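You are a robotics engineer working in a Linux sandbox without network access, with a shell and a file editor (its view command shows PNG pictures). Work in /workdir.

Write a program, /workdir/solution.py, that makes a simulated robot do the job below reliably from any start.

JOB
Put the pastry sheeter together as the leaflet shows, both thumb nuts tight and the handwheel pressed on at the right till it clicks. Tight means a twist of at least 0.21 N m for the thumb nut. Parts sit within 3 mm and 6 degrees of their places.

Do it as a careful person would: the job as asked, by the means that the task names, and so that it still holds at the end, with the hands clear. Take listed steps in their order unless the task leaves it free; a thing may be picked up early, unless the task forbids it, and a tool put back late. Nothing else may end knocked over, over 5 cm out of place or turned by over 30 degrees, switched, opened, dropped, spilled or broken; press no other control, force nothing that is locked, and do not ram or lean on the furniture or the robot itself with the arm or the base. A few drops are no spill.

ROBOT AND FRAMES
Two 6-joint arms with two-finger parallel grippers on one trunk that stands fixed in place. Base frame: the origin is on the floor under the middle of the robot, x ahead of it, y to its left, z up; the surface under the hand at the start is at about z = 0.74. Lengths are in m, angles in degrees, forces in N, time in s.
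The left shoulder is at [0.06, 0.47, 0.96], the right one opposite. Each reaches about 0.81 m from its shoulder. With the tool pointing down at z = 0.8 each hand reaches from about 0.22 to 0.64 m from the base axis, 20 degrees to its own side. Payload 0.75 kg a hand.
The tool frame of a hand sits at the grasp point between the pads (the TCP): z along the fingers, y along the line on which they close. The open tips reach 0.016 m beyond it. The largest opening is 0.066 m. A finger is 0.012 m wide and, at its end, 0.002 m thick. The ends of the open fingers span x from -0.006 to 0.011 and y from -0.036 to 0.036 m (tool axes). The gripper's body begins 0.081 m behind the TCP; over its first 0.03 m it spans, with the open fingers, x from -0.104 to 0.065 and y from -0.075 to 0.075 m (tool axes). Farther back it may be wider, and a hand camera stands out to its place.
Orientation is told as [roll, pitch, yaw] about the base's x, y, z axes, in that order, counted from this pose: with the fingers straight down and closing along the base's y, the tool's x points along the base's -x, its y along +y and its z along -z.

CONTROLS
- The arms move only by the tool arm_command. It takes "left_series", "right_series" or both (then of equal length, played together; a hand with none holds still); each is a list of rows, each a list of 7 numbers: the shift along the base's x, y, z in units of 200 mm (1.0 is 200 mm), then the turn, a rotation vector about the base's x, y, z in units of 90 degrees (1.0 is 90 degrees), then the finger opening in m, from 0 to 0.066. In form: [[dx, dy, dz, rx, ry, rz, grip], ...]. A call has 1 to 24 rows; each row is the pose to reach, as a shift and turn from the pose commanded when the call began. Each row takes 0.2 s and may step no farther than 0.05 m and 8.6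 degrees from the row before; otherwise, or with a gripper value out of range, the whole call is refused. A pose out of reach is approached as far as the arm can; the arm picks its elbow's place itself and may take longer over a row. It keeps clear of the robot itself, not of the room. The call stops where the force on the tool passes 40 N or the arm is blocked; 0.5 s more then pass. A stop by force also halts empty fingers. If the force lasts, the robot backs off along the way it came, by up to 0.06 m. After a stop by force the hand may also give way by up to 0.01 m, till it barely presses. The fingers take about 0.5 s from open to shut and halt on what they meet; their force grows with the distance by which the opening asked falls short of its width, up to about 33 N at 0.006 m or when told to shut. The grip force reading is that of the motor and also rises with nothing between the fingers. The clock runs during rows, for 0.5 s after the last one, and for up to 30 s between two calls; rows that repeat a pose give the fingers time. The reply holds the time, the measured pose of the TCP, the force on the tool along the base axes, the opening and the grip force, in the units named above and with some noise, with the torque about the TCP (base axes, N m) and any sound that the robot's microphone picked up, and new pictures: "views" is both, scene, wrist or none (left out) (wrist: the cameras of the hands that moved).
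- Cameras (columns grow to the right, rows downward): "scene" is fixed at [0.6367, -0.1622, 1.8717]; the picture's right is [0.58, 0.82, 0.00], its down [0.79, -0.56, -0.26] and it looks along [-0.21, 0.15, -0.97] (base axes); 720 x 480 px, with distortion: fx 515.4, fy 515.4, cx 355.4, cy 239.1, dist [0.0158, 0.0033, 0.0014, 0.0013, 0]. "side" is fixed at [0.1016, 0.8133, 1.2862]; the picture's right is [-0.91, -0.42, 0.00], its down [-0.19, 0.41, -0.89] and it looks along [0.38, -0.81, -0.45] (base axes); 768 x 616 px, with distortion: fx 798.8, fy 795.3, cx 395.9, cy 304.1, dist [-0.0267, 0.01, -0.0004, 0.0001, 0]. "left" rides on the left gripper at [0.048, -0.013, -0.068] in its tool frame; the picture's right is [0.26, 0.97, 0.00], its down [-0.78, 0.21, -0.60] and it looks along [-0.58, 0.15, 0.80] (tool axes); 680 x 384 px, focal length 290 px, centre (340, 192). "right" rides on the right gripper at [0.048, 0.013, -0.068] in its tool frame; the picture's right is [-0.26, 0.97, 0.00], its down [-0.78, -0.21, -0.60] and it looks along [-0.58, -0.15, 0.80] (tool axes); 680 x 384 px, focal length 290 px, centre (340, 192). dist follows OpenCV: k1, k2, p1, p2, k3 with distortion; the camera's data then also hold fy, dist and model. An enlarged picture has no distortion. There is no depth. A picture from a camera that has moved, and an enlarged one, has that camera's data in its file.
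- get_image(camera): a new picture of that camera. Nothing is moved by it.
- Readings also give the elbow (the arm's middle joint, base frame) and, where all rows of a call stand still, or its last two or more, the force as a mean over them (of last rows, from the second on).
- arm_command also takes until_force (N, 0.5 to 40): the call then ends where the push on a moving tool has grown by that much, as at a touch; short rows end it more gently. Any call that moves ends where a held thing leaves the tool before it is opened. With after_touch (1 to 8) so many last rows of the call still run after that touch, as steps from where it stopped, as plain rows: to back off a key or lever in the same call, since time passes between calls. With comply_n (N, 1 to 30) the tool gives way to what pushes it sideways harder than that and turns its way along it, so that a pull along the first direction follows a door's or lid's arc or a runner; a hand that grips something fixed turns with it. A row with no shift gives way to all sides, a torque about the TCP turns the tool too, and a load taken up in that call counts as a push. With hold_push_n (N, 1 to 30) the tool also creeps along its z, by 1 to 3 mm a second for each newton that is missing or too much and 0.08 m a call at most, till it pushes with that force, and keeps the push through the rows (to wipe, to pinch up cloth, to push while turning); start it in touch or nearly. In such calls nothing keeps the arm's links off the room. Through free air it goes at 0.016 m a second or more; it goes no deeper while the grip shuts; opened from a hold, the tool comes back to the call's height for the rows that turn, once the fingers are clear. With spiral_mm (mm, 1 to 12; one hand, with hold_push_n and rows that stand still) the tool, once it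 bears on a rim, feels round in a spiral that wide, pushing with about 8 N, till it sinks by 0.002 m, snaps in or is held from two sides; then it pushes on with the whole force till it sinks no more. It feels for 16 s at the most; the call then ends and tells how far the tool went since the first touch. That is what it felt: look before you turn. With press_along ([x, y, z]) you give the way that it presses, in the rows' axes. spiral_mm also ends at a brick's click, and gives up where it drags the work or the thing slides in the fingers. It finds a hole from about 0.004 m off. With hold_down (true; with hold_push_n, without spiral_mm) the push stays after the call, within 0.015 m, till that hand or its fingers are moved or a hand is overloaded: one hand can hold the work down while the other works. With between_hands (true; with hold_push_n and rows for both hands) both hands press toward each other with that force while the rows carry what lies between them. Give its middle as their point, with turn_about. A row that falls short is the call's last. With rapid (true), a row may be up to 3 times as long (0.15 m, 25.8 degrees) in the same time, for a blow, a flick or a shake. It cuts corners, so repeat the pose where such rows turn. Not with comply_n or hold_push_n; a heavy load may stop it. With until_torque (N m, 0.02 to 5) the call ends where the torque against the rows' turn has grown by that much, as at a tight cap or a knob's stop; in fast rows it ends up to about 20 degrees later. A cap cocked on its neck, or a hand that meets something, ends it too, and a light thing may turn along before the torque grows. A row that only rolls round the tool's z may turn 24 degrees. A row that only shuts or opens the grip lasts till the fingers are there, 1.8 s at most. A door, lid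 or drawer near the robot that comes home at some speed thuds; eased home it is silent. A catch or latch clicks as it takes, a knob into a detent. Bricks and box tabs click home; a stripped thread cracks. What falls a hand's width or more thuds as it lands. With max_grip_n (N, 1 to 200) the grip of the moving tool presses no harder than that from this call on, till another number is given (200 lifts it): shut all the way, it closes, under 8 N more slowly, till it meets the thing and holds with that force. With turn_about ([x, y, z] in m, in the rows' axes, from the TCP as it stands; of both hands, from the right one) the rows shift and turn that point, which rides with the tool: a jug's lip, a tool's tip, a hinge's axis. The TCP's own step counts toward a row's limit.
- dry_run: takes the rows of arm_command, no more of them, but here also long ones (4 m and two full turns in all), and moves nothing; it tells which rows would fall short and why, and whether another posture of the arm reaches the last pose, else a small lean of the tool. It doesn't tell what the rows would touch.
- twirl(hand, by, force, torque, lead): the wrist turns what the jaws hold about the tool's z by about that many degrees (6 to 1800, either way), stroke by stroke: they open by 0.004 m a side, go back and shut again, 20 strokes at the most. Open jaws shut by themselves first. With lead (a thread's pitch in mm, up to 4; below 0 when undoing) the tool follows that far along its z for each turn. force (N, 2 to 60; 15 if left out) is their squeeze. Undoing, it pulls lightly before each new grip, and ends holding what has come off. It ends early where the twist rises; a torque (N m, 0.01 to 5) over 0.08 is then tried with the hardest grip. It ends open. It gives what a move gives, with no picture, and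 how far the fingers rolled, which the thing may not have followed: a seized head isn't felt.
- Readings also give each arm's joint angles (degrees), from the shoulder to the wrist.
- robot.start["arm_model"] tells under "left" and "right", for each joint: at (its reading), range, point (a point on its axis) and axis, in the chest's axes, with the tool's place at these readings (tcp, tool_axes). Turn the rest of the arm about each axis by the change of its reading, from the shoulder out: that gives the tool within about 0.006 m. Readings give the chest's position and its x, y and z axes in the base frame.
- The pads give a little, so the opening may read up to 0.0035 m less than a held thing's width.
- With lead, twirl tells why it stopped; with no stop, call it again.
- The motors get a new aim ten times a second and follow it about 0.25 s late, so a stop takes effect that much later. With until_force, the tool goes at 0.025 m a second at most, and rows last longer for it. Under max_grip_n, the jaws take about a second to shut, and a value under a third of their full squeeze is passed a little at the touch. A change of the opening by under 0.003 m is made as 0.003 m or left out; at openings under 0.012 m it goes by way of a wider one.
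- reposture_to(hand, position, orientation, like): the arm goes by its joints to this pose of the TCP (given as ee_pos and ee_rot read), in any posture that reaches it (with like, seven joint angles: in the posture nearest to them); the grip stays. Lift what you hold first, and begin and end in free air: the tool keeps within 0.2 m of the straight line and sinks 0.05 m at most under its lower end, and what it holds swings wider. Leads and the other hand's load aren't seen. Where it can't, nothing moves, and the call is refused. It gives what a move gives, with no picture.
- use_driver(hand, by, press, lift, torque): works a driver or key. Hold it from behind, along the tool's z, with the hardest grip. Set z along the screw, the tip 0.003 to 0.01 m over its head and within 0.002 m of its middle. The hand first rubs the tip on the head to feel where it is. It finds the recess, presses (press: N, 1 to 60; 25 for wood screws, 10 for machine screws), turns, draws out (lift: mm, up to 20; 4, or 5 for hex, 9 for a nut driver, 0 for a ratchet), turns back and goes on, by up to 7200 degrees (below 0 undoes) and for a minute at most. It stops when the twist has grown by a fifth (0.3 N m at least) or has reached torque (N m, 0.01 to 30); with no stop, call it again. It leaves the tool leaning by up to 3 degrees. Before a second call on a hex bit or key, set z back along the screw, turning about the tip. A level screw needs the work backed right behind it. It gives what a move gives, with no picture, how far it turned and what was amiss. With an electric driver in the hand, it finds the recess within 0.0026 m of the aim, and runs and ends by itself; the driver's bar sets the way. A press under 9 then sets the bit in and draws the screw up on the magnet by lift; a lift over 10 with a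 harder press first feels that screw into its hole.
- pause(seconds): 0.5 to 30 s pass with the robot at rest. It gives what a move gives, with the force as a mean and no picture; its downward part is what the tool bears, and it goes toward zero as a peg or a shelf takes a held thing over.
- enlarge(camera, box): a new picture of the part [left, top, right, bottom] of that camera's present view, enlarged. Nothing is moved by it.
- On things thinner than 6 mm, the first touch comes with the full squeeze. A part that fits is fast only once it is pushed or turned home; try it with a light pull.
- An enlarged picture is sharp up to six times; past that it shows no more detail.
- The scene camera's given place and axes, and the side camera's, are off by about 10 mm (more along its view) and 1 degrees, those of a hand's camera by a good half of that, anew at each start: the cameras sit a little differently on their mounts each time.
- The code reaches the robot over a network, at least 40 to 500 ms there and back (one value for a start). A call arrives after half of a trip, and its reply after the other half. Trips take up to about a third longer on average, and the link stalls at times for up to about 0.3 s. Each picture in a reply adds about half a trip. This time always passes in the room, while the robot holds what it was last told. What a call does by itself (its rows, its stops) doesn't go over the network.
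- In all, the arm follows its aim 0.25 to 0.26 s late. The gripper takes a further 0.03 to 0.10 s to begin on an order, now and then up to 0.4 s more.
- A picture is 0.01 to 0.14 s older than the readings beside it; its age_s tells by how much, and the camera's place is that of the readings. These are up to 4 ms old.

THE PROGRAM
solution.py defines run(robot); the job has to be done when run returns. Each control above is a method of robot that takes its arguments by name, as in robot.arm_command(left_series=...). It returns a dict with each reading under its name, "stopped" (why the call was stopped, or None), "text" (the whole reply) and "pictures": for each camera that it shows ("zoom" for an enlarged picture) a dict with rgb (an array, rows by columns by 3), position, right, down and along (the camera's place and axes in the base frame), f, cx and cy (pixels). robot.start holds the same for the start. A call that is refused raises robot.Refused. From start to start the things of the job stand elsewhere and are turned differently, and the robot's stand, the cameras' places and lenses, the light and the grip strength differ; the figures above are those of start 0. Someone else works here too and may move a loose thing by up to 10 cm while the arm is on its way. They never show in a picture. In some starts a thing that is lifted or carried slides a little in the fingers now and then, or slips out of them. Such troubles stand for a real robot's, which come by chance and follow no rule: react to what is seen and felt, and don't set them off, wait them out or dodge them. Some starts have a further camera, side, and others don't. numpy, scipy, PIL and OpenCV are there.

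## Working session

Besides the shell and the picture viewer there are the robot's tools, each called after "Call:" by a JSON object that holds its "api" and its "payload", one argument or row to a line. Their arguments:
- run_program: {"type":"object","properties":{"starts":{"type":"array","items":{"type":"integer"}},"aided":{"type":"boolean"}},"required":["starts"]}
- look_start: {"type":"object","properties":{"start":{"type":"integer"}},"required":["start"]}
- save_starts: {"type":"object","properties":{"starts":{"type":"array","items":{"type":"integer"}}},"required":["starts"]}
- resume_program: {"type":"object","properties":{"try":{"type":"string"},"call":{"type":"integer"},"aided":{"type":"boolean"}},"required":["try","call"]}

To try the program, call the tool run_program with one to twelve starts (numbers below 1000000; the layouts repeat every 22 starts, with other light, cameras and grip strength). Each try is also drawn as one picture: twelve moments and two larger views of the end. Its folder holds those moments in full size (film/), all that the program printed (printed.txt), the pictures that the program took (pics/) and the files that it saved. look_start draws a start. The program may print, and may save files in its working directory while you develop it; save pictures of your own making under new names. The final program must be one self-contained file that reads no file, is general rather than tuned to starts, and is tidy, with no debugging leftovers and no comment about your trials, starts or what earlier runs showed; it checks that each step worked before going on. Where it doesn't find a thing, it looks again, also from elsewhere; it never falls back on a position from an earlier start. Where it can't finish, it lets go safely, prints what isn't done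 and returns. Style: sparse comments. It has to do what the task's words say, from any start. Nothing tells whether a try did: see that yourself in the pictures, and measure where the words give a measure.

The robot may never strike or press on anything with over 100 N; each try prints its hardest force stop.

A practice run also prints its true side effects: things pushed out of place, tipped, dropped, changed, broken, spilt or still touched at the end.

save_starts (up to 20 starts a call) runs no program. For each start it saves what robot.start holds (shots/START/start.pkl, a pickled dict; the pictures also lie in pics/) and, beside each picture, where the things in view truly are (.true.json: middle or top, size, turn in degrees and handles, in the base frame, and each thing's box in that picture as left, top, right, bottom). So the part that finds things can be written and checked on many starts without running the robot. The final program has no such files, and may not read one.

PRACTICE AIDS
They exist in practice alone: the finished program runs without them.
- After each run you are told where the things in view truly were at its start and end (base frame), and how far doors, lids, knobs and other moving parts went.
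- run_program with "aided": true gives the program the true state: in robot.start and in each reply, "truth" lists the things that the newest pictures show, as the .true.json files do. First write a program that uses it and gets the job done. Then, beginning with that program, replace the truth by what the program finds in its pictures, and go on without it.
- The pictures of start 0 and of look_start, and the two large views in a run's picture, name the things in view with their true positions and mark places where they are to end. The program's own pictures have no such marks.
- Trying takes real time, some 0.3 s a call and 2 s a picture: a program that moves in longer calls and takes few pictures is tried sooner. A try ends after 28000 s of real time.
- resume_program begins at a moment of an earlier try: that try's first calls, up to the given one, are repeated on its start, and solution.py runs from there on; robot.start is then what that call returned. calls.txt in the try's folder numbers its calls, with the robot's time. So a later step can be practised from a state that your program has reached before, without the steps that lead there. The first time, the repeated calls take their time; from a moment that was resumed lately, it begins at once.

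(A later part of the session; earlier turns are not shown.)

Call:
{"api": "run_program", "payload": {
  "starts": [1276,1278,1280,1282,1284,1286,1288,1290,1292,1294,1296,1297],
  "aided": false
}}

```text
start 1276: the program ran to its end; ended at 1512 s after 772 calls; force stops 0; side effects: none; picture: runs/050_start1276/film.png
truly, at the start (base frame, m): flour pan middle [0.354, -0.331, 0.763], turned -101.0 degrees; lower bearing middle [0.406, 0.236, 0.768], turned -177.0 degrees; lower bearing middle [0.351, 0.205, 0.768], turned -1.0 degrees; gap block middle [0.431, 0.154, 0.775], turned 113.0 degrees; gap block middle [0.521, 0.404, 0.775], turned -32.0 degrees; top block middle [0.497, 0.126, 0.768], turned -110.0 degrees; top block middle [0.426, 0.355, 0.768], turned 93.0 degrees; steel roller middle [0.563, 0.251, 0.777], turned -11.0 degrees; wooden roller middle [0.643, 0.244, 0.777], turned -11.0 degrees; dough table middle [0.439, -0.317, 0.766], turned -101.0 degrees; dough table middle [0.488, -0.439, 0.766], turned -102.0 degrees; finger guard middle [0.331, 0.011, 0.777], turned -101.0 degrees; bridge plate middle [0.482, 0.276, 0.777], turned -101.0 degrees; thumb nut middle [0.282, -0.285, 0.764], turned -101.0 degrees; thumb nut middle [0.354, -0.45, 0.749], turned 172.0 degrees; handwheel middle [0.314, -0.188, 0.793], turned -11.0 degrees
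truly, at the end (base frame, m): flour pan middle [0.499, -0.022, 0.778], turned 79.0 degrees; lower bearing middle [0.515, 0.061, 0.808], turned -101.0 degrees; lower bearing middle [0.482, -0.107, 0.808], turned -101.0 degrees; gap block middle [0.481, -0.106, 0.842], turned -101.0 degrees; gap block middle [0.515, 0.061, 0.842], turned -101.0 degrees; top block middle [0.481, -0.107, 0.876], turned -101.0 degrees; top block middle [0.515, 0.061, 0.876], turned -101.0 degrees; steel roller middle [0.497, -0.03, 0.815], turned -11.0 degrees; wooden roller middle [0.498, -0.023, 0.856], turned -11.0 degrees; dough table middle [0.559, -0.035, 0.832], turned 79.0 degrees; dough table middle [0.438, -0.012, 0.832], turned 79.0 degrees; finger guard middle [0.463, -0.017, 0.871], turned -102.0 degrees; bridge plate middle [0.498, -0.024, 0.904], turned -101.0 degrees; thumb nut middle [0.494, 0.064, 0.905], turned 138.0 degrees; thumb nut middle [0.502, -0.11, 0.905], turned -70.0 degrees; handwheel middle [0.474, -0.143, 0.815], turned -11.0 degrees
The left thumb nut holds 0.41 N m.
The right thumb nut holds 0.52 N m.
The handwheel has clicked.
The sheeter is put together.

start 1278: the program ran to its end; ended at 603 s after 367 calls; force stops 0; side effects: none; picture: runs/050_start1278/film.png
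truly, at the start (base frame, m): flour pan middle [0.439, -0.445, 0.763], turned 84.0 degrees; lower bearing middle [0.396, 0.395, 0.768], turned -2.0 degrees; lower bearing middle [0.49, 0.422, 0.753], turned -12.0 degrees; gap block middle [0.36, 0.244, 0.775], turned 97.0 degrees; gap block middle [0.326, 0.173, 0.775], turned 170.0 degrees; top block middle [0.333, 0.307, 0.768], turned -14.0 degrees; top block middle [0.348, 0.098, 0.768], turned 53.0 degrees; steel roller middle [0.543, 0.252, 0.777], turned -2.0 degrees; wooden roller middle [0.623, 0.257, 0.777], turned -2.0 degrees; dough table middle [0.52, -0.37, 0.766], turned 89.0 degrees; dough table middle [0.637, -0.41, 0.76], turned -88.0 degrees; finger guard middle [0.352, -0.021, 0.777], turned -92.0 degrees; bridge plate middle [0.459, 0.264, 0.777], turned -92.0 degrees; thumb nut middle [0.304, -0.328, 0.764], turned -116.0 degrees; thumb nut middle [0.301, -0.467, 0.749], turned 131.0 degrees; handwheel middle [0.365, -0.221, 0.793], turned -2.0 degrees
truly, at the end (base frame, m): flour pan middle [0.524, -0.028, 0.781], turned -92.0 degrees; lower bearing middle [0.396, 0.395, 0.768], turned -2.0 degrees; lower bearing middle [0.49, 0.422, 0.753], turned -12.0 degrees; gap block middle [0.36, 0.244, 0.775], turned 97.0 degrees; gap block middle [0.326, 0.173, 0.775], turned 170.0 degrees; top block middle [0.333, 0.307, 0.768], turned -14.0 degrees; top block middle [0.348, 0.098, 0.768], turned 53.0 degrees; steel roller middle [0.543, 0.252, 0.777], turned -2.0 degrees; wooden roller middle [0.623, 0.257, 0.777], turned -2.0 degrees; dough table middle [0.52, -0.37, 0.766], turned 89.0 degrees; dough table middle [0.637, -0.41, 0.76], turned -88.0 degrees; finger guard middle [0.352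, -0.021, 0.777], turned -92.0 degrees; bridge plate middle [0.459, 0.264, 0.777], turned -92.0 degrees; thumb nut middle [0.304, -0.328, 0.764], turned -116.0 degrees; thumb nut middle [0.301, -0.467, 0.749], turned 131.0 degrees; handwheel middle [0.365, -0.221, 0.793], turned -2.0 degrees
Giving up: the flour pan does not sit right.
Not done: flour pan, left lower bearing, right lower bearing, steel roller, left gap block, right gap block, wooden roller, left top block, right top block, back dough table, front dough table, finger guard, bridge plate, left thumb nut, right thumb nut, handwheel.

start 1280: the program ran to its end; ended at 1800 s after 902 calls; force stops 0; side effects: none; picture: runs/050_start1280/film.png
truly, at the start (base frame, m): flour pan middle [0.425, -0.469, 0.763], turned -82.0 degrees; lower bearing middle [0.275, 0.265, 0.768], turned -55.0 degrees; lower bearing middle [0.367, 0.319, 0.75], turned 44.0 degrees; gap block middle [0.235, 0.207, 0.775], turned 168.0 degrees; gap block middle [0.363, 0.015, 0.775], turned 75.0 degrees; top block middle [0.27, 0.028, 0.768], turned -82.0 degrees; top block middle [0.257, -0.036, 0.768], turned -6.0 degrees; steel roller middle [0.424, 0.149, 0.777], turned 8.0 degrees; wooden roller middle [0.501, 0.169, 0.777], turned 8.0 degrees; dough table middle [0.499, -0.428, 0.766], turned -82.0 degrees; dough table middle [0.588, -0.415, 0.766], turned -82.0 degrees; finger guard middle [0.287, -0.156, 0.777], turned -82.0 degrees; bridge plate middle [0.339, 0.145, 0.777], turned -82.0 degrees; thumb nut middle [0.315, -0.471, 0.764], turned 127.0 degrees; thumb nut middle [0.307, -0.531, 0.764], turned -61.0 degrees; handwheel middle [0.338, -0.349, 0.793], turned 8.0 degrees
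truly, at the end (base frame, m): flour pan middle [0.454, -0.13, 0.778], turned -82.0 degrees; lower bearing middle [0.468, -0.215, 0.808], turned 99.0 degrees; lower bearing middle [0.443, -0.046, 0.808], turned 98.0 degrees; gap block middle [0.443, -0.046, 0.842], turned -82.0 degrees; gap block middle [0.468, -0.215, 0.842], turned -82.0 degrees; top block middle [0.443, -0.047, 0.876], turned -82.0 degrees; top block middle [0.468, -0.215, 0.876], turned -82.0 degrees; steel roller middle [0.457, -0.138, 0.815], turned 8.0 degrees; wooden roller middle [0.455, -0.13, 0.856], turned 8.0 degrees; dough table middle [0.394, -0.14, 0.832], turned 99.0 degrees; dough table middle [0.516, -0.122, 0.832], turned -82.0 degrees; finger guard middle [0.42, -0.137, 0.871], turned -82.0 degrees; bridge plate middle [0.456, -0.131, 0.904], turned -82.0 degrees; thumb nut middle [0.422, -0.05, 0.905], turned -38.0 degrees; thumb nut middle [0.489, -0.212, 0.905], turned -106.0 degrees; handwheel middle [0.473, -0.252, 0.815], turned 8.0 degrees
The left thumb nut holds 0.48 N m.
The right thumb nut holds 0.51 N m.
The handwheel has clicked.
The sheeter is put together.

start 1282: the program ran to its end; ended at 1510 s after 742 calls; force stops 2, the hardest at 40 N; side effects: none; picture: runs/050_start1282/film.png
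truly, at the start (base frame, m): flour pan middle [0.401, -0.339, 0.763], turned -86.0 degrees; lower bearing middle [0.229, 0.272, 0.768], turned 1.0 degrees; lower bearing middle [0.232, 0.199, 0.768], turned -80.0 degrees; gap block middle [0.355, 0.132, 0.775], turned 153.0 degrees; gap block middle [0.3, 0.202, 0.775], turned -63.0 degrees; top block middle [0.247, -0.001, 0.768], turned 120.0 degrees; top block middle [0.243, 0.106, 0.768], turned 174.0 degrees; steel roller middle [0.444, 0.277, 0.777], turned 4.0 degrees; wooden roller middle [0.523, 0.292, 0.777], turned 4.0 degrees; dough table middle [0.479, -0.303, 0.766], turned -86.0 degrees; dough table middle [0.597, -0.349, 0.766], turned -75.0 degrees; finger guard middle [0.287, -0.017, 0.777], turned -86.0 degrees; bridge plate middle [0.359, 0.279, 0.777], turned -86.0 degrees; thumb nut middle [0.322, -0.331, 0.765], turned 36.0 degrees; thumb nut middle [0.293, -0.442, 0.764], turned 39.0 degrees; handwheel middle [0.324, -0.213, 0.793], turned 4.0 degrees
truly, at the end (base frame, m): flour pan middle [0.456, -0.005, 0.778], turned -85.0 degrees; lower bearing middle [0.463, -0.089, 0.808], turned -86.0 degrees; lower bearing middle [0.45, 0.081, 0.808], turned 94.0 degrees; gap block middle [0.463, -0.089, 0.842], turned 94.0 degrees; gap block middle [0.45, 0.081, 0.842], turned 94.0 degrees; top block middle [0.463, -0.089, 0.876], turned 94.0 degrees; top block middle [0.449, 0.081, 0.876], turned -86.0 degrees; steel roller middle [0.457, -0.011, 0.815], turned 5.0 degrees; wooden roller middle [0.456, -0.004, 0.856], turned 4.0 degrees; dough table middle [0.519, 0.0, 0.832], turned 94.0 degrees; dough table middle [0.395, -0.009, 0.832], turned 94.0 degrees; finger guard middle [0.42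, -0.007, 0.871], turned -86.0 degrees; bridge plate middle [0.457, -0.005, 0.904], turned 94.0 degrees; thumb nut middle [0.429, 0.079, 0.905], turned 157.0 degrees; thumb nut middle [0.484, -0.087, 0.905], turned -140.0 degrees; handwheel middle [0.466, -0.126, 0.815], turned 5.0 degrees
The left thumb nut holds 0.43 N m.
The right thumb nut holds 0.39 N m.
The handwheel has clicked.
The sheeter is put together.

start 1284: the program ran to its end; ended at 1521 s after 801 calls; force stops 0; side effects: none; picture: runs/050_start1284/film.png
truly, at the start (base frame, m): flour pan middle [0.441, -0.336, 0.763], turned -92.0 degrees; lower bearing middle [0.54, 0.443, 0.75], turned 42.0 degrees; lower bearing middle [0.361, 0.174, 0.768], turned -24.0 degrees; gap block middle [0.379, 0.395, 0.775], turned -66.0 degrees; gap block middle [0.356, 0.283, 0.775], turned -155.0 degrees; top block middle [0.47, 0.132, 0.768], turned -157.0 degrees; top block middle [0.325, 0.086, 0.768], turned 143.0 degrees; steel roller middle [0.548, 0.273, 0.777], turned -2.0 degrees; wooden roller middle [0.628, 0.279, 0.777], turned -2.0 degrees; dough table middle [0.522, -0.308, 0.766], turned -92.0 degrees; dough table middle [0.64, -0.371, 0.766], turned -117.0 degrees; finger guard middle [0.36, -0.004, 0.777], turned -92.0 degrees; bridge plate middle [0.463, 0.284, 0.777], turned -92.0 degrees; thumb nut middle [0.362, -0.304, 0.764], turned -92.0 degrees; thumb nut middle [0.358, -0.429, 0.764], turned 31.0 degrees; handwheel middle [0.377, -0.203, 0.793], turned -2.0 degrees
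truly, at the end (base frame, m): flour pan middle [0.53, -0.008, 0.778], turned -92.0 degrees; lower bearing middle [0.528, -0.093, 0.808], turned 88.0 degrees; lower bearing middle [0.533, 0.077, 0.808], turned -92.0 degrees; gap block middle [0.532, 0.077, 0.842], turned 88.0 degrees; gap block middle [0.527, -0.094, 0.842], turned -92.0 degrees; top block middle [0.532, 0.077, 0.876], turned -92.0 degrees; top block middle [0.528, -0.094, 0.876], turned 88.0 degrees; steel roller middle [0.53, -0.015, 0.815], turned 178.0 degrees; wooden roller middle [0.53, -0.008, 0.856], turned -2.0 degrees; dough table middle [0.593, -0.01, 0.832], turned -92.0 degrees; dough table middle [0.468, -0.007, 0.832], turned -91.0 degrees; finger guard middle [0.495, -0.007, 0.871], turned -92.0 degrees; bridge plate middle [0.53, -0.009, 0.904], turned -91.0 degrees; thumb nut middle [0.512, 0.077, 0.905], turned 152.0 degrees; thumb nut middle [0.549, -0.094, 0.905], turned 151.0 degrees; handwheel middle [0.527, -0.131, 0.815], turned -2.0 degrees
The left thumb nut holds 0.49 N m.
The right thumb nut holds 0.39 N m.
The handwheel has clicked.
The sheeter is put together.

start 1286: the program ran to its end; ended at 1485 s after 814 calls; force stops 0; side effects: none; picture: runs/050_start1286/film.png
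truly, at the start (base frame, m): flour pan middle [0.424, -0.282, 0.763], turned -84.0 degrees; lower bearing middle [0.375, 0.199, 0.768], turned 153.0 degrees; lower bearing middle [0.234, 0.44, 0.768], turned 50.0 degrees; gap block middle [0.3, 0.489, 0.76], turned 0.0 degrees; gap block middle [0.305, 0.286, 0.775], turned -81.0 degrees; top block middle [0.324, 0.163, 0.768], turned -21.0 degrees; top block middle [0.232, 0.385, 0.768], turned -37.0 degrees; steel roller middle [0.453, 0.335, 0.777], turned 6.0 degrees; wooden roller middle [0.532, 0.352, 0.777], turned 6.0 degrees; dough table middle [0.501, -0.244, 0.766], turned -84.0 degrees; dough table middle [0.637, -0.267, 0.766], turned -26.0 degrees; finger guard middle [0.302, 0.038, 0.777], turned -84.0 degrees; bridge plate middle [0.368, 0.336, 0.777], turned -84.0 degrees; thumb nut middle [0.307, -0.227, 0.764], turned 65.0 degrees; thumb nut middle [0.309, -0.324, 0.764], turned 144.0 degrees; handwheel middle [0.343, -0.158, 0.793], turned 6.0 degrees
truly, at the end (base frame, m): flour pan middle [0.471, 0.054, 0.778], turned -85.0 degrees; lower bearing middle [0.479, -0.03, 0.808], turned -84.0 degrees; lower bearing middle [0.463, 0.139, 0.808], turned 96.0 degrees; gap block middle [0.463, 0.139, 0.842], turned 96.0 degrees; gap block middle [0.48, -0.03, 0.842], turned 96.0 degrees; top block middle [0.479, -0.03, 0.876], turned -84.0 degrees; top block middle [0.462, 0.139, 0.876], turned 96.0 degrees; steel roller middle [0.472, 0.047, 0.815], turned 6.0 degrees; wooden roller middle [0.472, 0.053, 0.856], turned 6.0 degrees; dough table middle [0.533, 0.06, 0.832], turned 96.0 degrees; dough table middle [0.409, 0.049, 0.832], turned -84.0 degrees; finger guard middle [0.434, 0.051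, 0.871], turned -84.0 degrees; bridge plate middle [0.472, 0.054, 0.904], turned 96.0 degrees; thumb nut middle [0.442, 0.137, 0.905], turned -80.0 degrees; thumb nut middle [0.5, -0.028, 0.905], turned 96.0 degrees; handwheel middle [0.483, -0.067, 0.815], turned 6.0 degrees
The left thumb nut holds 0.47 N m.
The right thumb nut holds 0.36 N m.
The handwheel has clicked.
The sheeter is put together.

start 1288: the program ran to its end; ended at 1456 s after 775 calls; force stops 0; side effects: none; picture: runs/050_start1288/film.png
truly, at the start (base frame, m): flour pan middle [0.435, -0.481, 0.763], turned -81.0 degrees; lower bearing middle [0.315, 0.26, 0.768], turned 67.0 degrees; lower bearing middle [0.244, 0.23, 0.768], turned -118.0 degrees; gap block middle [0.272, 0.156, 0.775], turned 128.0 degrees; gap block middle [0.265, 0.067, 0.775], turned -81.0 degrees; top block middle [0.25, 0.012, 0.768], turned 168.0 degrees; top block middle [0.25, -0.064, 0.768], turned -128.0 degrees; steel roller middle [0.425, 0.137, 0.777], turned 9.0 degrees; wooden roller middle [0.503, 0.158, 0.777], turned 9.0 degrees; dough table middle [0.51, -0.439, 0.766], turned -81.0 degrees; dough table middle [0.666, -0.464, 0.76], turned -102.0 degrees; finger guard middle [0.294, -0.17, 0.777], turned -81.0 degrees; bridge plate middle [0.341, 0.132, 0.777], turned -81.0 degrees; thumb nut middle [0.362, -0.486, 0.764], turned -93.0 degrees; thumb nut middle [0.354, -0.565, 0.764], turned -51.0 degrees; handwheel middle [0.347, -0.362, 0.793], turned 9.0 degrees
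truly, at the end (base frame, m): flour pan middle [0.461, -0.144, 0.778], turned 99.0 degrees; lower bearing middle [0.474, -0.226, 0.808], turned 99.0 degrees; lower bearing middle [0.447, -0.059, 0.808], turned 99.0 degrees; gap block middle [0.447, -0.059, 0.842], turned 99.0 degrees; gap block middle [0.474, -0.227, 0.842], turned 99.0 degrees; top block middle [0.447, -0.059, 0.876], turned -81.0 degrees; top block middle [0.474, -0.227, 0.876], turned -81.0 degrees; steel roller middle [0.462, -0.15, 0.815], turned 9.0 degrees; wooden roller middle [0.46, -0.142, 0.856], turned 9.0 degrees; dough table middle [0.522, -0.132, 0.832], turned 99.0 degrees; dough table middle [0.399, -0.152, 0.832], turned -81.0 degrees; finger guard middle [0.426, -0.149, 0.871], turned -81.0 degrees; bridge plate middle [0.461, -0.142, 0.904], turned -81.0 degrees; thumb nut middle [0.427, -0.062, 0.905], turned 146.0 degrees; thumb nut middle [0.495, -0.223, 0.905], turned -171.0 degrees; handwheel middle [0.48, -0.263, 0.815], turned 9.0 degrees
The left thumb nut holds 0.49 N m.
The right thumb nut holds 0.46 N m.
The handwheel has clicked.
The sheeter is put together.

start 1290: the program ran to its end; ended at 1777 s after 878 calls; force stops 0; side effects: none; picture: runs/050_start1290/film.png
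truly, at the start (base frame, m): flour pan middle [0.316, -0.557, 0.763], turned 72.0 degrees; lower bearing middle [0.396, 0.2, 0.768], turned 135.0 degrees; lower bearing middle [0.467, -0.04, 0.768], turned 142.0 degrees; gap block middle [0.424, -0.022, 0.775], turned 75.0 degrees; gap block middle [0.586, 0.197, 0.775], turned 86.0 degrees; top block middle [0.365, 0.078, 0.768], turned 88.0 degrees; top block middle [0.469, 0.268, 0.757], turned 173.0 degrees; steel roller middle [0.567, 0.061, 0.777], turned -14.0 degrees; wooden roller middle [0.647, 0.051, 0.777], turned -14.0 degrees; dough table middle [0.462, -0.432, 0.766], turned -111.0 degrees; dough table middle [0.512, -0.603, 0.766], turned 80.0 degrees; finger guard middle [0.327, -0.17, 0.777], turned -104.0 degrees; bridge plate middle [0.487, 0.089, 0.777], turned -104.0 degrees; thumb nut middle [0.256, -0.52, 0.764], turned 16.0 degrees; thumb nut middle [0.186, -0.63, 0.749], turned -134.0 degrees; handwheel middle [0.302, -0.369, 0.793], turned -13.0 degrees
truly, at the end (base frame, m): flour pan middle [0.492, -0.21, 0.778], turned -104.0 degrees; lower bearing middle [0.512, -0.127, 0.808], turned 76.0 degrees; lower bearing middle [0.472, -0.293, 0.808], turned 76.0 degrees; gap block middle [0.472, -0.292, 0.842], turned -104.0 degrees; gap block middle [0.512, -0.127, 0.842], turned -104.0 degrees; top block middle [0.512, -0.127, 0.876], turned 76.0 degrees; top block middle [0.472, -0.293, 0.876], turned 76.0 degrees; steel roller middle [0.491, -0.217, 0.815], turned 166.0 degrees; wooden roller middle [0.492, -0.211, 0.856], turned -14.0 degrees; dough table middle [0.553, -0.224, 0.832], turned -104.0 degrees; dough table middle [0.432, -0.195, 0.832], turned -104.0 degrees;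 finger guard middle [0.458, -0.202, 0.871], turned 76.0 degrees; bridge plate middle [0.492, -0.21, 0.904], turned -104.0 degrees; thumb nut middle [0.492, -0.122, 0.905], turned 138.0 degrees; thumb nut middle [0.492, -0.298, 0.905], turned 1.0 degrees; handwheel middle [0.463, -0.329, 0.815], turned -14.0 degrees
The left thumb nut holds 0.46 N m.
The right thumb nut holds 0.47 N m.
The handwheel has clicked.
The sheeter is put together.

start 1292: the program ran to its end; ended at 1584 s after 888 calls; force stops 0; side effects: none; picture: runs/050_start1292/film.png
truly, at the start (base frame, m): flour pan middle [0.398, -0.284, 0.763], turned -81.0 degrees; lower bearing middle [0.262, 0.452, 0.768], turned -40.0 degrees; lower bearing middle [0.208, 0.454, 0.768], turned -160.0 degrees; gap block middle [0.304, 0.19, 0.775], turned 152.0 degrees; gap block middle [0.218, 0.08, 0.775], turned -86.0 degrees; top block middle [0.243, 0.338, 0.768], turned 146.0 degrees; top block middle [0.368, 0.182, 0.768], turned -12.0 degrees; steel roller middle [0.394, 0.334, 0.777], turned 9.0 degrees; wooden roller middle [0.471, 0.355, 0.777], turned 9.0 degrees; dough table middle [0.473, -0.242, 0.766], turned -81.0 degrees; dough table middle [0.573, -0.265, 0.766], turned -70.0 degrees; finger guard middle [0.259, 0.029, 0.777], turned -81.0 degrees; bridge plate middle [0.309, 0.33, 0.777], turned -81.0 degrees; thumb nut middle [0.319, -0.233, 0.764], turned 20.0 degrees; thumb nut middle [0.322, -0.322, 0.764], turned -78.0 degrees; handwheel middle [0.311, -0.164, 0.793], turned 9.0 degrees
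truly, at the end (base frame, m): flour pan middle [0.427, 0.055, 0.778], turned -81.0 degrees; lower bearing middle [0.414, 0.139, 0.808], turned -81.0 degrees; lower bearing middle [0.44, -0.029, 0.808], turned -81.0 degrees; gap block middle [0.414, 0.139, 0.842], turned 99.0 degrees; gap block middle [0.44, -0.03, 0.842], turned -81.0 degrees; top block middle [0.414, 0.138, 0.876], turned -81.0 degrees; top block middle [0.44, -0.029, 0.876], turned 99.0 degrees; steel roller middle [0.428, 0.048, 0.815], turned 9.0 degrees; wooden roller middle [0.428, 0.054, 0.856], turned -171.0 degrees; dough table middle [0.489, 0.065, 0.832], turned 98.0 degrees; dough table middle [0.366, 0.045, 0.832], turned -81.0 degrees; finger guard middle [0.391, 0.05, 0.871], turned 99.0 degrees; bridge plate middle [0.428, 0.054, 0.904], turned 99.0 degrees; thumb nut middle [0.393, 0.136, 0.905], turned -58.0 degrees; thumb nut middle [0.461, -0.026, 0.905], turned 164.0 degrees; handwheel middle [0.446, -0.066, 0.815], turned 9.0 degrees
The left thumb nut holds 0.51 N m.
The right thumb nut holds 0.49 N m.
The handwheel has clicked.
The sheeter is put together.

start 1294: the program ran to its end; ended at 1639 s after 765 calls; force stops 0; side effects: none; picture: runs/050_start1294/film.png
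truly, at the start (base frame, m): flour pan middle [0.409, -0.337, 0.763], turned -100.0 degrees; lower bearing middle [0.404, 0.229, 0.768], turned 145.0 degrees; lower bearing middle [0.389, 0.166, 0.768], turned -109.0 degrees; gap block middle [0.355, 0.079, 0.775], turned 127.0 degrees; gap block middle [0.415, 0.477, 0.75], turned -77.0 degrees; top block middle [0.411, -0.14, 0.768], turned -43.0 degrees; top block middle [0.485, 0.134, 0.768], turned 127.0 degrees; steel roller middle [0.607, 0.248, 0.777], turned -10.0 degrees; wooden roller middle [0.687, 0.242, 0.777], turned -10.0 degrees; dough table middle [0.493, -0.322, 0.766], turned -100.0 degrees; dough table middle [0.58, -0.399, 0.766], turned 84.0 degrees; finger guard middle [0.38, 0.003, 0.777], turned -100.0 degrees; bridge plate middle [0.525, 0.271, 0.777], turned -100.0 degrees; thumb nut middle [0.33, -0.321, 0.764], turned 59.0 degrees; thumb nut middle [0.428, -0.457, 0.752], turned 138.0 degrees; handwheel middle [0.366, -0.196, 0.793], turned -10.0 degrees
truly, at the end (base frame, m): flour pan middle [0.548, -0.027, 0.778], turned -100.0 degrees; lower bearing middle [0.563, 0.057, 0.808], turned -100.0 degrees; lower bearing middle [0.532, -0.111, 0.808], turned 80.0 degrees; gap block middle [0.532, -0.111, 0.842], turned 80.0 degrees; gap block middle [0.563, 0.057, 0.842], turned -100.0 degrees; top block middle [0.532, -0.111, 0.876], turned -100.0 degrees; top block middle [0.562, 0.056, 0.876], turned 80.0 degrees; steel roller middle [0.546, -0.034, 0.815], turned -10.0 degrees; wooden roller middle [0.548, -0.028, 0.856], turned -10.0 degrees; dough table middle [0.608, -0.039, 0.832], turned 80.0 degrees; dough table middle [0.486, -0.016, 0.832], turned 80.0 degrees;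 finger guard middle [0.512, -0.02, 0.871], turned -100.0 degrees; bridge plate middle [0.548, -0.027, 0.904], turned 80.0 degrees; thumb nut middle [0.542, 0.06, 0.905], turned -29.0 degrees; thumb nut middle [0.553, -0.115, 0.905], turned -105.0 degrees; handwheel middle [0.526, -0.148, 0.815], turned -10.0 degrees
The left thumb nut holds 0.52 N m.
The right thumb nut holds 0.49 N m.
The handwheel has clicked.
The sheeter is put together.

start 1296: the program ran to its end; ended at 2121 s after 1037 calls; force stops 0; side effects: none; picture: runs/050_start1296/film.png
truly, at the start (base frame, m): flour pan middle [0.341, -0.461, 0.763], turned -104.0 degrees; lower bearing middle [0.408, 0.298, 0.768], turned 139.0 degrees; lower bearing middle [0.491, 0.279, 0.768], turned -121.0 degrees; gap block middle [0.383, -0.01, 0.775], turned 167.0 degrees; gap block middle [0.379, 0.111, 0.775], turned 168.0 degrees; top block middle [0.442, 0.022, 0.768], turned -98.0 degrees; top block middle [0.49, -0.009, 0.768], turned -128.0 degrees; steel roller middle [0.58, 0.109, 0.777], turned -14.0 degrees; wooden roller middle [0.66, 0.097, 0.777], turned -14.0 degrees; dough table middle [0.426, -0.452, 0.766], turned -104.0 degrees; dough table middle [0.558, -0.525, 0.765], turned -59.0 degrees; finger guard middle [0.336, -0.119, 0.777], turned -104.0 degrees; bridge plate middle [0.501, 0.138, 0.777], turned -104.0 degrees; thumb nut middle [0.215, -0.453, 0.764], turned -55.0 degrees; thumb nut middle [0.256, -0.502, 0.764], turned -27.0 degrees; handwheel middle [0.308, -0.317, 0.793], turned -14.0 degrees
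truly, at the end (base frame, m): flour pan middle [0.5, -0.161, 0.778], turned 75.0 degrees; lower bearing middle [0.523, -0.079, 0.808], turned 76.0 degrees; lower bearing middle [0.48, -0.244, 0.808], turned 76.0 degrees; gap block middle [0.48, -0.244, 0.842], turned 76.0 degrees; gap block middle [0.522, -0.079, 0.842], turned 76.0 degrees; top block middle [0.522, -0.079, 0.876], turned -105.0 degrees; top block middle [0.48, -0.243, 0.876], turned -104.0 degrees; steel roller middle [0.499, -0.169, 0.815], turned -14.0 degrees; wooden roller middle [0.502, -0.161, 0.856], turned 166.0 degrees; dough table middle [0.561, -0.176, 0.832], turned 76.0 degrees; dough table middle [0.441, -0.146, 0.832], turned -104.0 degrees; finger guard middle [0.467, -0.151, 0.887], turned -105.0 degrees; bridge plate middle [0.501, 0.138, 0.777], turned -104.0 degrees; thumb nut middle [0.215, -0.453, 0.764], turned -55.0 degrees; thumb nut middle [0.256, -0.502, 0.764], turned -27.0 degrees; handwheel middle [0.308, -0.317, 0.793], turned -14.0 degrees
Giving up: no finger guard is in sight.
Not done: finger guard, bridge plate, left thumb nut, right thumb nut, handwheel.

start 1297: the program ran to its end; ended at 1639 s after 817 calls; force stops 0; side effects: none; picture: runs/050_start1297/film.png
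truly, at the start (base frame, m): flour pan middle [0.398, -0.546, 0.762], turned -127.0 degrees; lower bearing middle [0.489, 0.311, 0.768], turned 130.0 degrees; lower bearing middle [0.348, 0.009, 0.768], turned -57.0 degrees; gap block middle [0.379, 0.366, 0.757], turned -28.0 degrees; gap block middle [0.317, -0.149, 0.775], turned 47.0 degrees; top block middle [0.414, 0.007, 0.768], turned 133.0 degrees; top block middle [0.356, 0.118, 0.768], turned 152.0 degrees; steel roller middle [0.551, 0.162, 0.777], turned -3.0 degrees; wooden roller middle [0.632, 0.166, 0.777], turned -3.0 degrees; dough table middle [0.51, -0.418, 0.766], turned -93.0 degrees; dough table middle [0.657, -0.451, 0.759], turned -84.0 degrees; finger guard middle [0.357, -0.11, 0.777], turned -93.0 degrees; bridge plate middle [0.468, 0.175, 0.777], turned -93.0 degrees; thumb nut middle [0.315, -0.383, 0.764], turned 97.0 degrees; thumb nut middle [0.311, -0.478, 0.764], turned -100.0 degrees; handwheel middle [0.368, -0.309, 0.793], turned -3.0 degrees
truly, at the end (base frame, m): flour pan middle [0.526, -0.119, 0.778], turned 87.0 degrees; lower bearing middle [0.531, -0.034, 0.808], turned 87.0 degrees; lower bearing middle [0.521, -0.204, 0.808], turned -93.0 degrees; gap block middle [0.531, -0.034, 0.842], turned -93.0 degrees; gap block middle [0.522, -0.204, 0.842], turned -93.0 degrees; top block middle [0.521, -0.204, 0.876], turned 87.0 degrees; top block middle [0.531, -0.034, 0.876], turned 86.0 degrees; steel roller middle [0.526, -0.126, 0.815], turned -3.0 degrees; wooden roller middle [0.526, -0.12, 0.856], turned -3.0 degrees; dough table middle [0.589, -0.122, 0.832], turned 87.0 degrees; dough table middle [0.465, -0.115, 0.832], turned -93.0 degrees; finger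 guard middle [0.49, -0.118, 0.871], turned -93.0 degrees; bridge plate middle [0.527, -0.118, 0.904], turned -93.0 degrees; thumb nut middle [0.51, -0.033, 0.905], turned -5.0 degrees; thumb nut middle [0.543, -0.205, 0.905], turned 35.0 degrees; handwheel middle [0.519, -0.241, 0.815], turned -3.0 degrees
The left thumb nut holds 0.44 N m.
The right thumb nut holds 0.46 N m.
The handwheel has clicked.
The sheeter is put together.
```

```bash
cd /workdir; cp solution.py dev/final_050.py; ls runs/050_start1278 runs/050_start1278/film; ls runs/050_start1278/pics | grep png | wc -l; ls runs/050_start1278/pics | grep png | tail -70 | tr '\n' ' '; echo; ls runs/050_start1296/pics | grep png | wc -l;  cat dev/harness.py dev/x_go.py dev/x_res.py dev/x_par.py src/05_dbg.py
```

```text
runs/050_start1278:
calls.txt
film
film.png
pics
printed.txt
solution.py

runs/050_start1278/film:
00_0s.png
01_28s.png
02_61s.png
03_93s.png
04_121s.png
05_147s.png
06_195s.png
07_254s.png
08_318s.png
09_400s.png
10_510s.png
11_603s.png
194
280_zoom.png 282_right.png 283_zoom.png 284_zoom.png 287_right.png 294_right.png 295_zoom.png 296_zoom.png 297_zoom.png 299_right.png 300_zoom.png 302_right.png 303_zoom.png 305_right.png 306_zoom.png 307_zoom.png 311_right.png 312_zoom.png 313_zoom.png 317_right.png 318_zoom.png 319_zoom.png 321_right.png 322_zoom.png 323_zoom.png 329_right.png 333_right.png 334_zoom.png 336_right.png 337_zoom.png 341_scene.png 342_zoom.png 343_zoom.png 344_zoom.png 345_zoom.png 346_zoom.png 347_zoom.png 348_zoom.png 349_zoom.png 350_zoom.png 351_zoom.png 352_zoom.png 353_zoom.png 354_zoom.png 355_zoom.png 356_zoom.png 357_zoom.png 358_zoom.png 361_right.png 368_zoom.png 372_right.png 373_zoom.png 375_right.png 377_right.png 378_zoom.png 379_zoom.png 385_right.png 386_zoom.png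 387_zoom.png 389_right.png 390_zoom.png 391_zoom.png 393_right.png 394_zoom.png 395_zoom.png 401_right.png 404_right.png 405_zoom.png 407_right.png 408_zoom.png 
508
import traceback
class Rec:
    def __init__(self, robot):
        self.__dict__.update(r=robot, start=robot.start, Refused=robot.Refused, calls=0, last=robot.start)
    def __getattr__(self, name):
        f = getattr(self.r, name)
        def call(**k):
            self.calls += 1
            out = f(**k)
            if 'time' in out and 'left_ee_pos' in out: self.last = out
            if 'heard' in out.get('text', '') or out.get('stopped'):
                log('   !', name, out.get('stopped'), [l for l in out.get('text', '').split('\n') if 'heard' in l])
            return out
        return call
def harness(body):
    def run(robot):
        cv2.setNumThreads(1)
        robot = Rec(robot); DEV.update(on=True, robot=robot)
        try: body(robot)
        except Exception:
            log(traceback.format_exc()); print(traceback.format_exc()[-500:])
        import resource; log('END cpu', round(time.process_time()), 'rss', resource.getrusage(0).ru_maxrss>>10)
    return run
ARM_STATE = ('q', 'aim', 'grip', 'sag', 'band', 'unsure', 'fix', 'width', 'opening')
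def slim(start):
    s = {k: v for k, v in start.items() if k != 'pictures'}
    s['pictures'] = {n: {k: v for k, v in p.items() if k != 'rgb'} for n, p in start['pictures'].items()}
    return s
def save_state(job):
    r = DEV['robot']
    d = dict(start=slim(r.start), scene=job.scene, calls=r.calls, done=[s.done for s in job.seats],
             parts=[(p.name, p.T, job.seats.index(p.seat) if p.seat else None) for p in job.parts],
             arms=[dict({k: getattr(a, k) for k in ARM_STATE}, adrift=a.adrift, base0=a.model.base0, x=a.model.x, cov=a.model.covariance,
                        sightings=a.model.sightings, load=a.load and (a.load.name, a.load.T)) for a in job.arms])
    pickle.dump(d, open(f'ck_{r.calls}.pkl', 'wb')); log('checkpoint', r.calls)
def restore(robot, run, call):
    import glob
    d = pickle.load(open(sorted(glob.glob(f'/workdir/runs/{run}*/ck_{call}.pkl'), key=len)[0], 'rb'))
    robot.start, robot.calls = d['start'], d['calls']
    for side in ('left', 'right'): robot.start['pictures'][side]['rgb'] = np.zeros((384, 680, 3), np.uint8)
    robot.start['pictures']['scene']['rgb'] = np.zeros((480, 720, 3), np.uint8)
    job = Job(robot); job.scene = d['scene']; job.arms = []
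    for name, T, seat in d['parts']:
        p = Part(job.kinds[name], T); p.seat = None if seat is None else job.seats[seat]; job.parts.append(p)
    for i, s in enumerate(job.seats): s.done = d['done'][i] if 'done' in d else any(p.seat is s for p in job.parts)
    for side, s in zip(('left', 'right'), d['arms']):
        a = Arm(robot, side, s['base0']); job.arms.append(a)
        for k in ARM_STATE: setattr(a, k, s[k])
        a.model._use(s['x']); a.model.covariance, a.model.sightings = s['cov'], s['sightings']
        a.adrift = s.get('adrift', False); job.trunk = Body(TRUNK, a.model.base, 'trunk')
        a.load = s['load'] and Part(job.kinds[s['load'][0]], s['load'][1])
    return job
run = harness(run)
PATIENCE = 4
@harness
def run(robot):
    job = restore(robot, RUN, CALL)
    try:
        for i in WHICH:
            if not job.seats[i].done: job.fill(job.seats[i])
    except Halt: checkpoint(job); return
    except Trouble as t: print('Giving up', t)
    job.stand_back()
RUN='047_start1252'; CALL=338; WHICH=[2]
import pickle, time, os #DBG
np.set_printoptions(suppress=True, precision=2, linewidth=170) #DBG
UNITS = np.repeat([MM, DEG], 3) #DBG
DEV = {'on': False, 'n': 0, 't0': time.time(), 'robot': None} #DBG
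def log(*a): #DBG
    if DEV['on']: #DBG
        with open('log.txt', 'a') as f: print(f"[{time.time()-DEV['t0']:4.0f} c{getattr(DEV['robot'],'calls',0)} k{DEV['n']}]", *a, file=f) #DBG
    elif DEV.get('echo'): print(*a) #DBG
def keep(tag, shot, bodies, others=()): #DBG
    if not DEV['on']: return #DBG
    os.makedirs('keep', exist_ok=True); DEV['n'] += 1 #DBG
    def pack(b): return (b.kind.name if hasattr(b, 'kind') else b.name, b.T.copy(), b.margin, b.shape.corners if b.name in ('fingers', 'load', 'palm', 'forearm') else None) #DBG
    views = [(cv2.imencode('.jpg', v.rgb[..., ::-1], [1, 97, cv2.IMWRITE_JPEG_SAMPLING_FACTOR, cv2.IMWRITE_JPEG_SAMPLING_FACTOR_444])[1], v.f, v.c) for v in shot.views] #DBG
    pickle.dump(dict(tag=tag, T=shot.T.copy(), views=views, riders=[pack(b) for b in shot.riders], bodies=[pack(b) for b in bodies], others=[pack(b) for b in others]), open(f"keep/{DEV['n']:03d}.pkl", 'wb')) #DBG
def tell(T): return f"p={(T[:3,3]/MM).round(1)} r={(turn_vector(T[:3,:3])/DEG).round(1)}" #DBG
def checkpoint(job): #DBG
    if DEV['on']: save_state(job) #DBG
def moves(arm, before, path, aims, ways, free): #DBG
    if not DEV['on']: return #DBG
    with open('moves.pkl', 'ab') as f: pickle.dump(dict(call=DEV['robot'].calls, side=arm.side, before=before, path=path, aims=aims, ways=ways, free=free, q=arm.q, sag=arm.sag.copy(), band=arm.band.copy(), load=arm.load and arm.load.name, force=arm.reply[arm.side + '_contact_force'], miss=offset(arm.model.tool(arm.q), arm.model.tool(path[-1]))), f) #DBG
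STOP_AT = () #DBG
class Halt(Exception): pass #DBG
def torques(arm): #DBG
    if not DEV['on'] or arm.reply['stopped']: return #DBG
    w = np.r_[arm.reply[arm.side + '_contact_force'], arm.reply[arm.side + '_moment']] #DBG
    load, arm.load = arm.load, None; own = arm.play(arm.q)[0] - arm.sag; arm.load = load #DBG
    with open('torques.pkl', 'ab') as f: pickle.dump(dict(call=DEV['robot'].calls, side=arm.side, aim=arm.aim, q=arm.q, own=own, tau=arm.chain.jacobian(arm.q)[1].T @ w, w=w, load=load and load.name), f) #DBG
```

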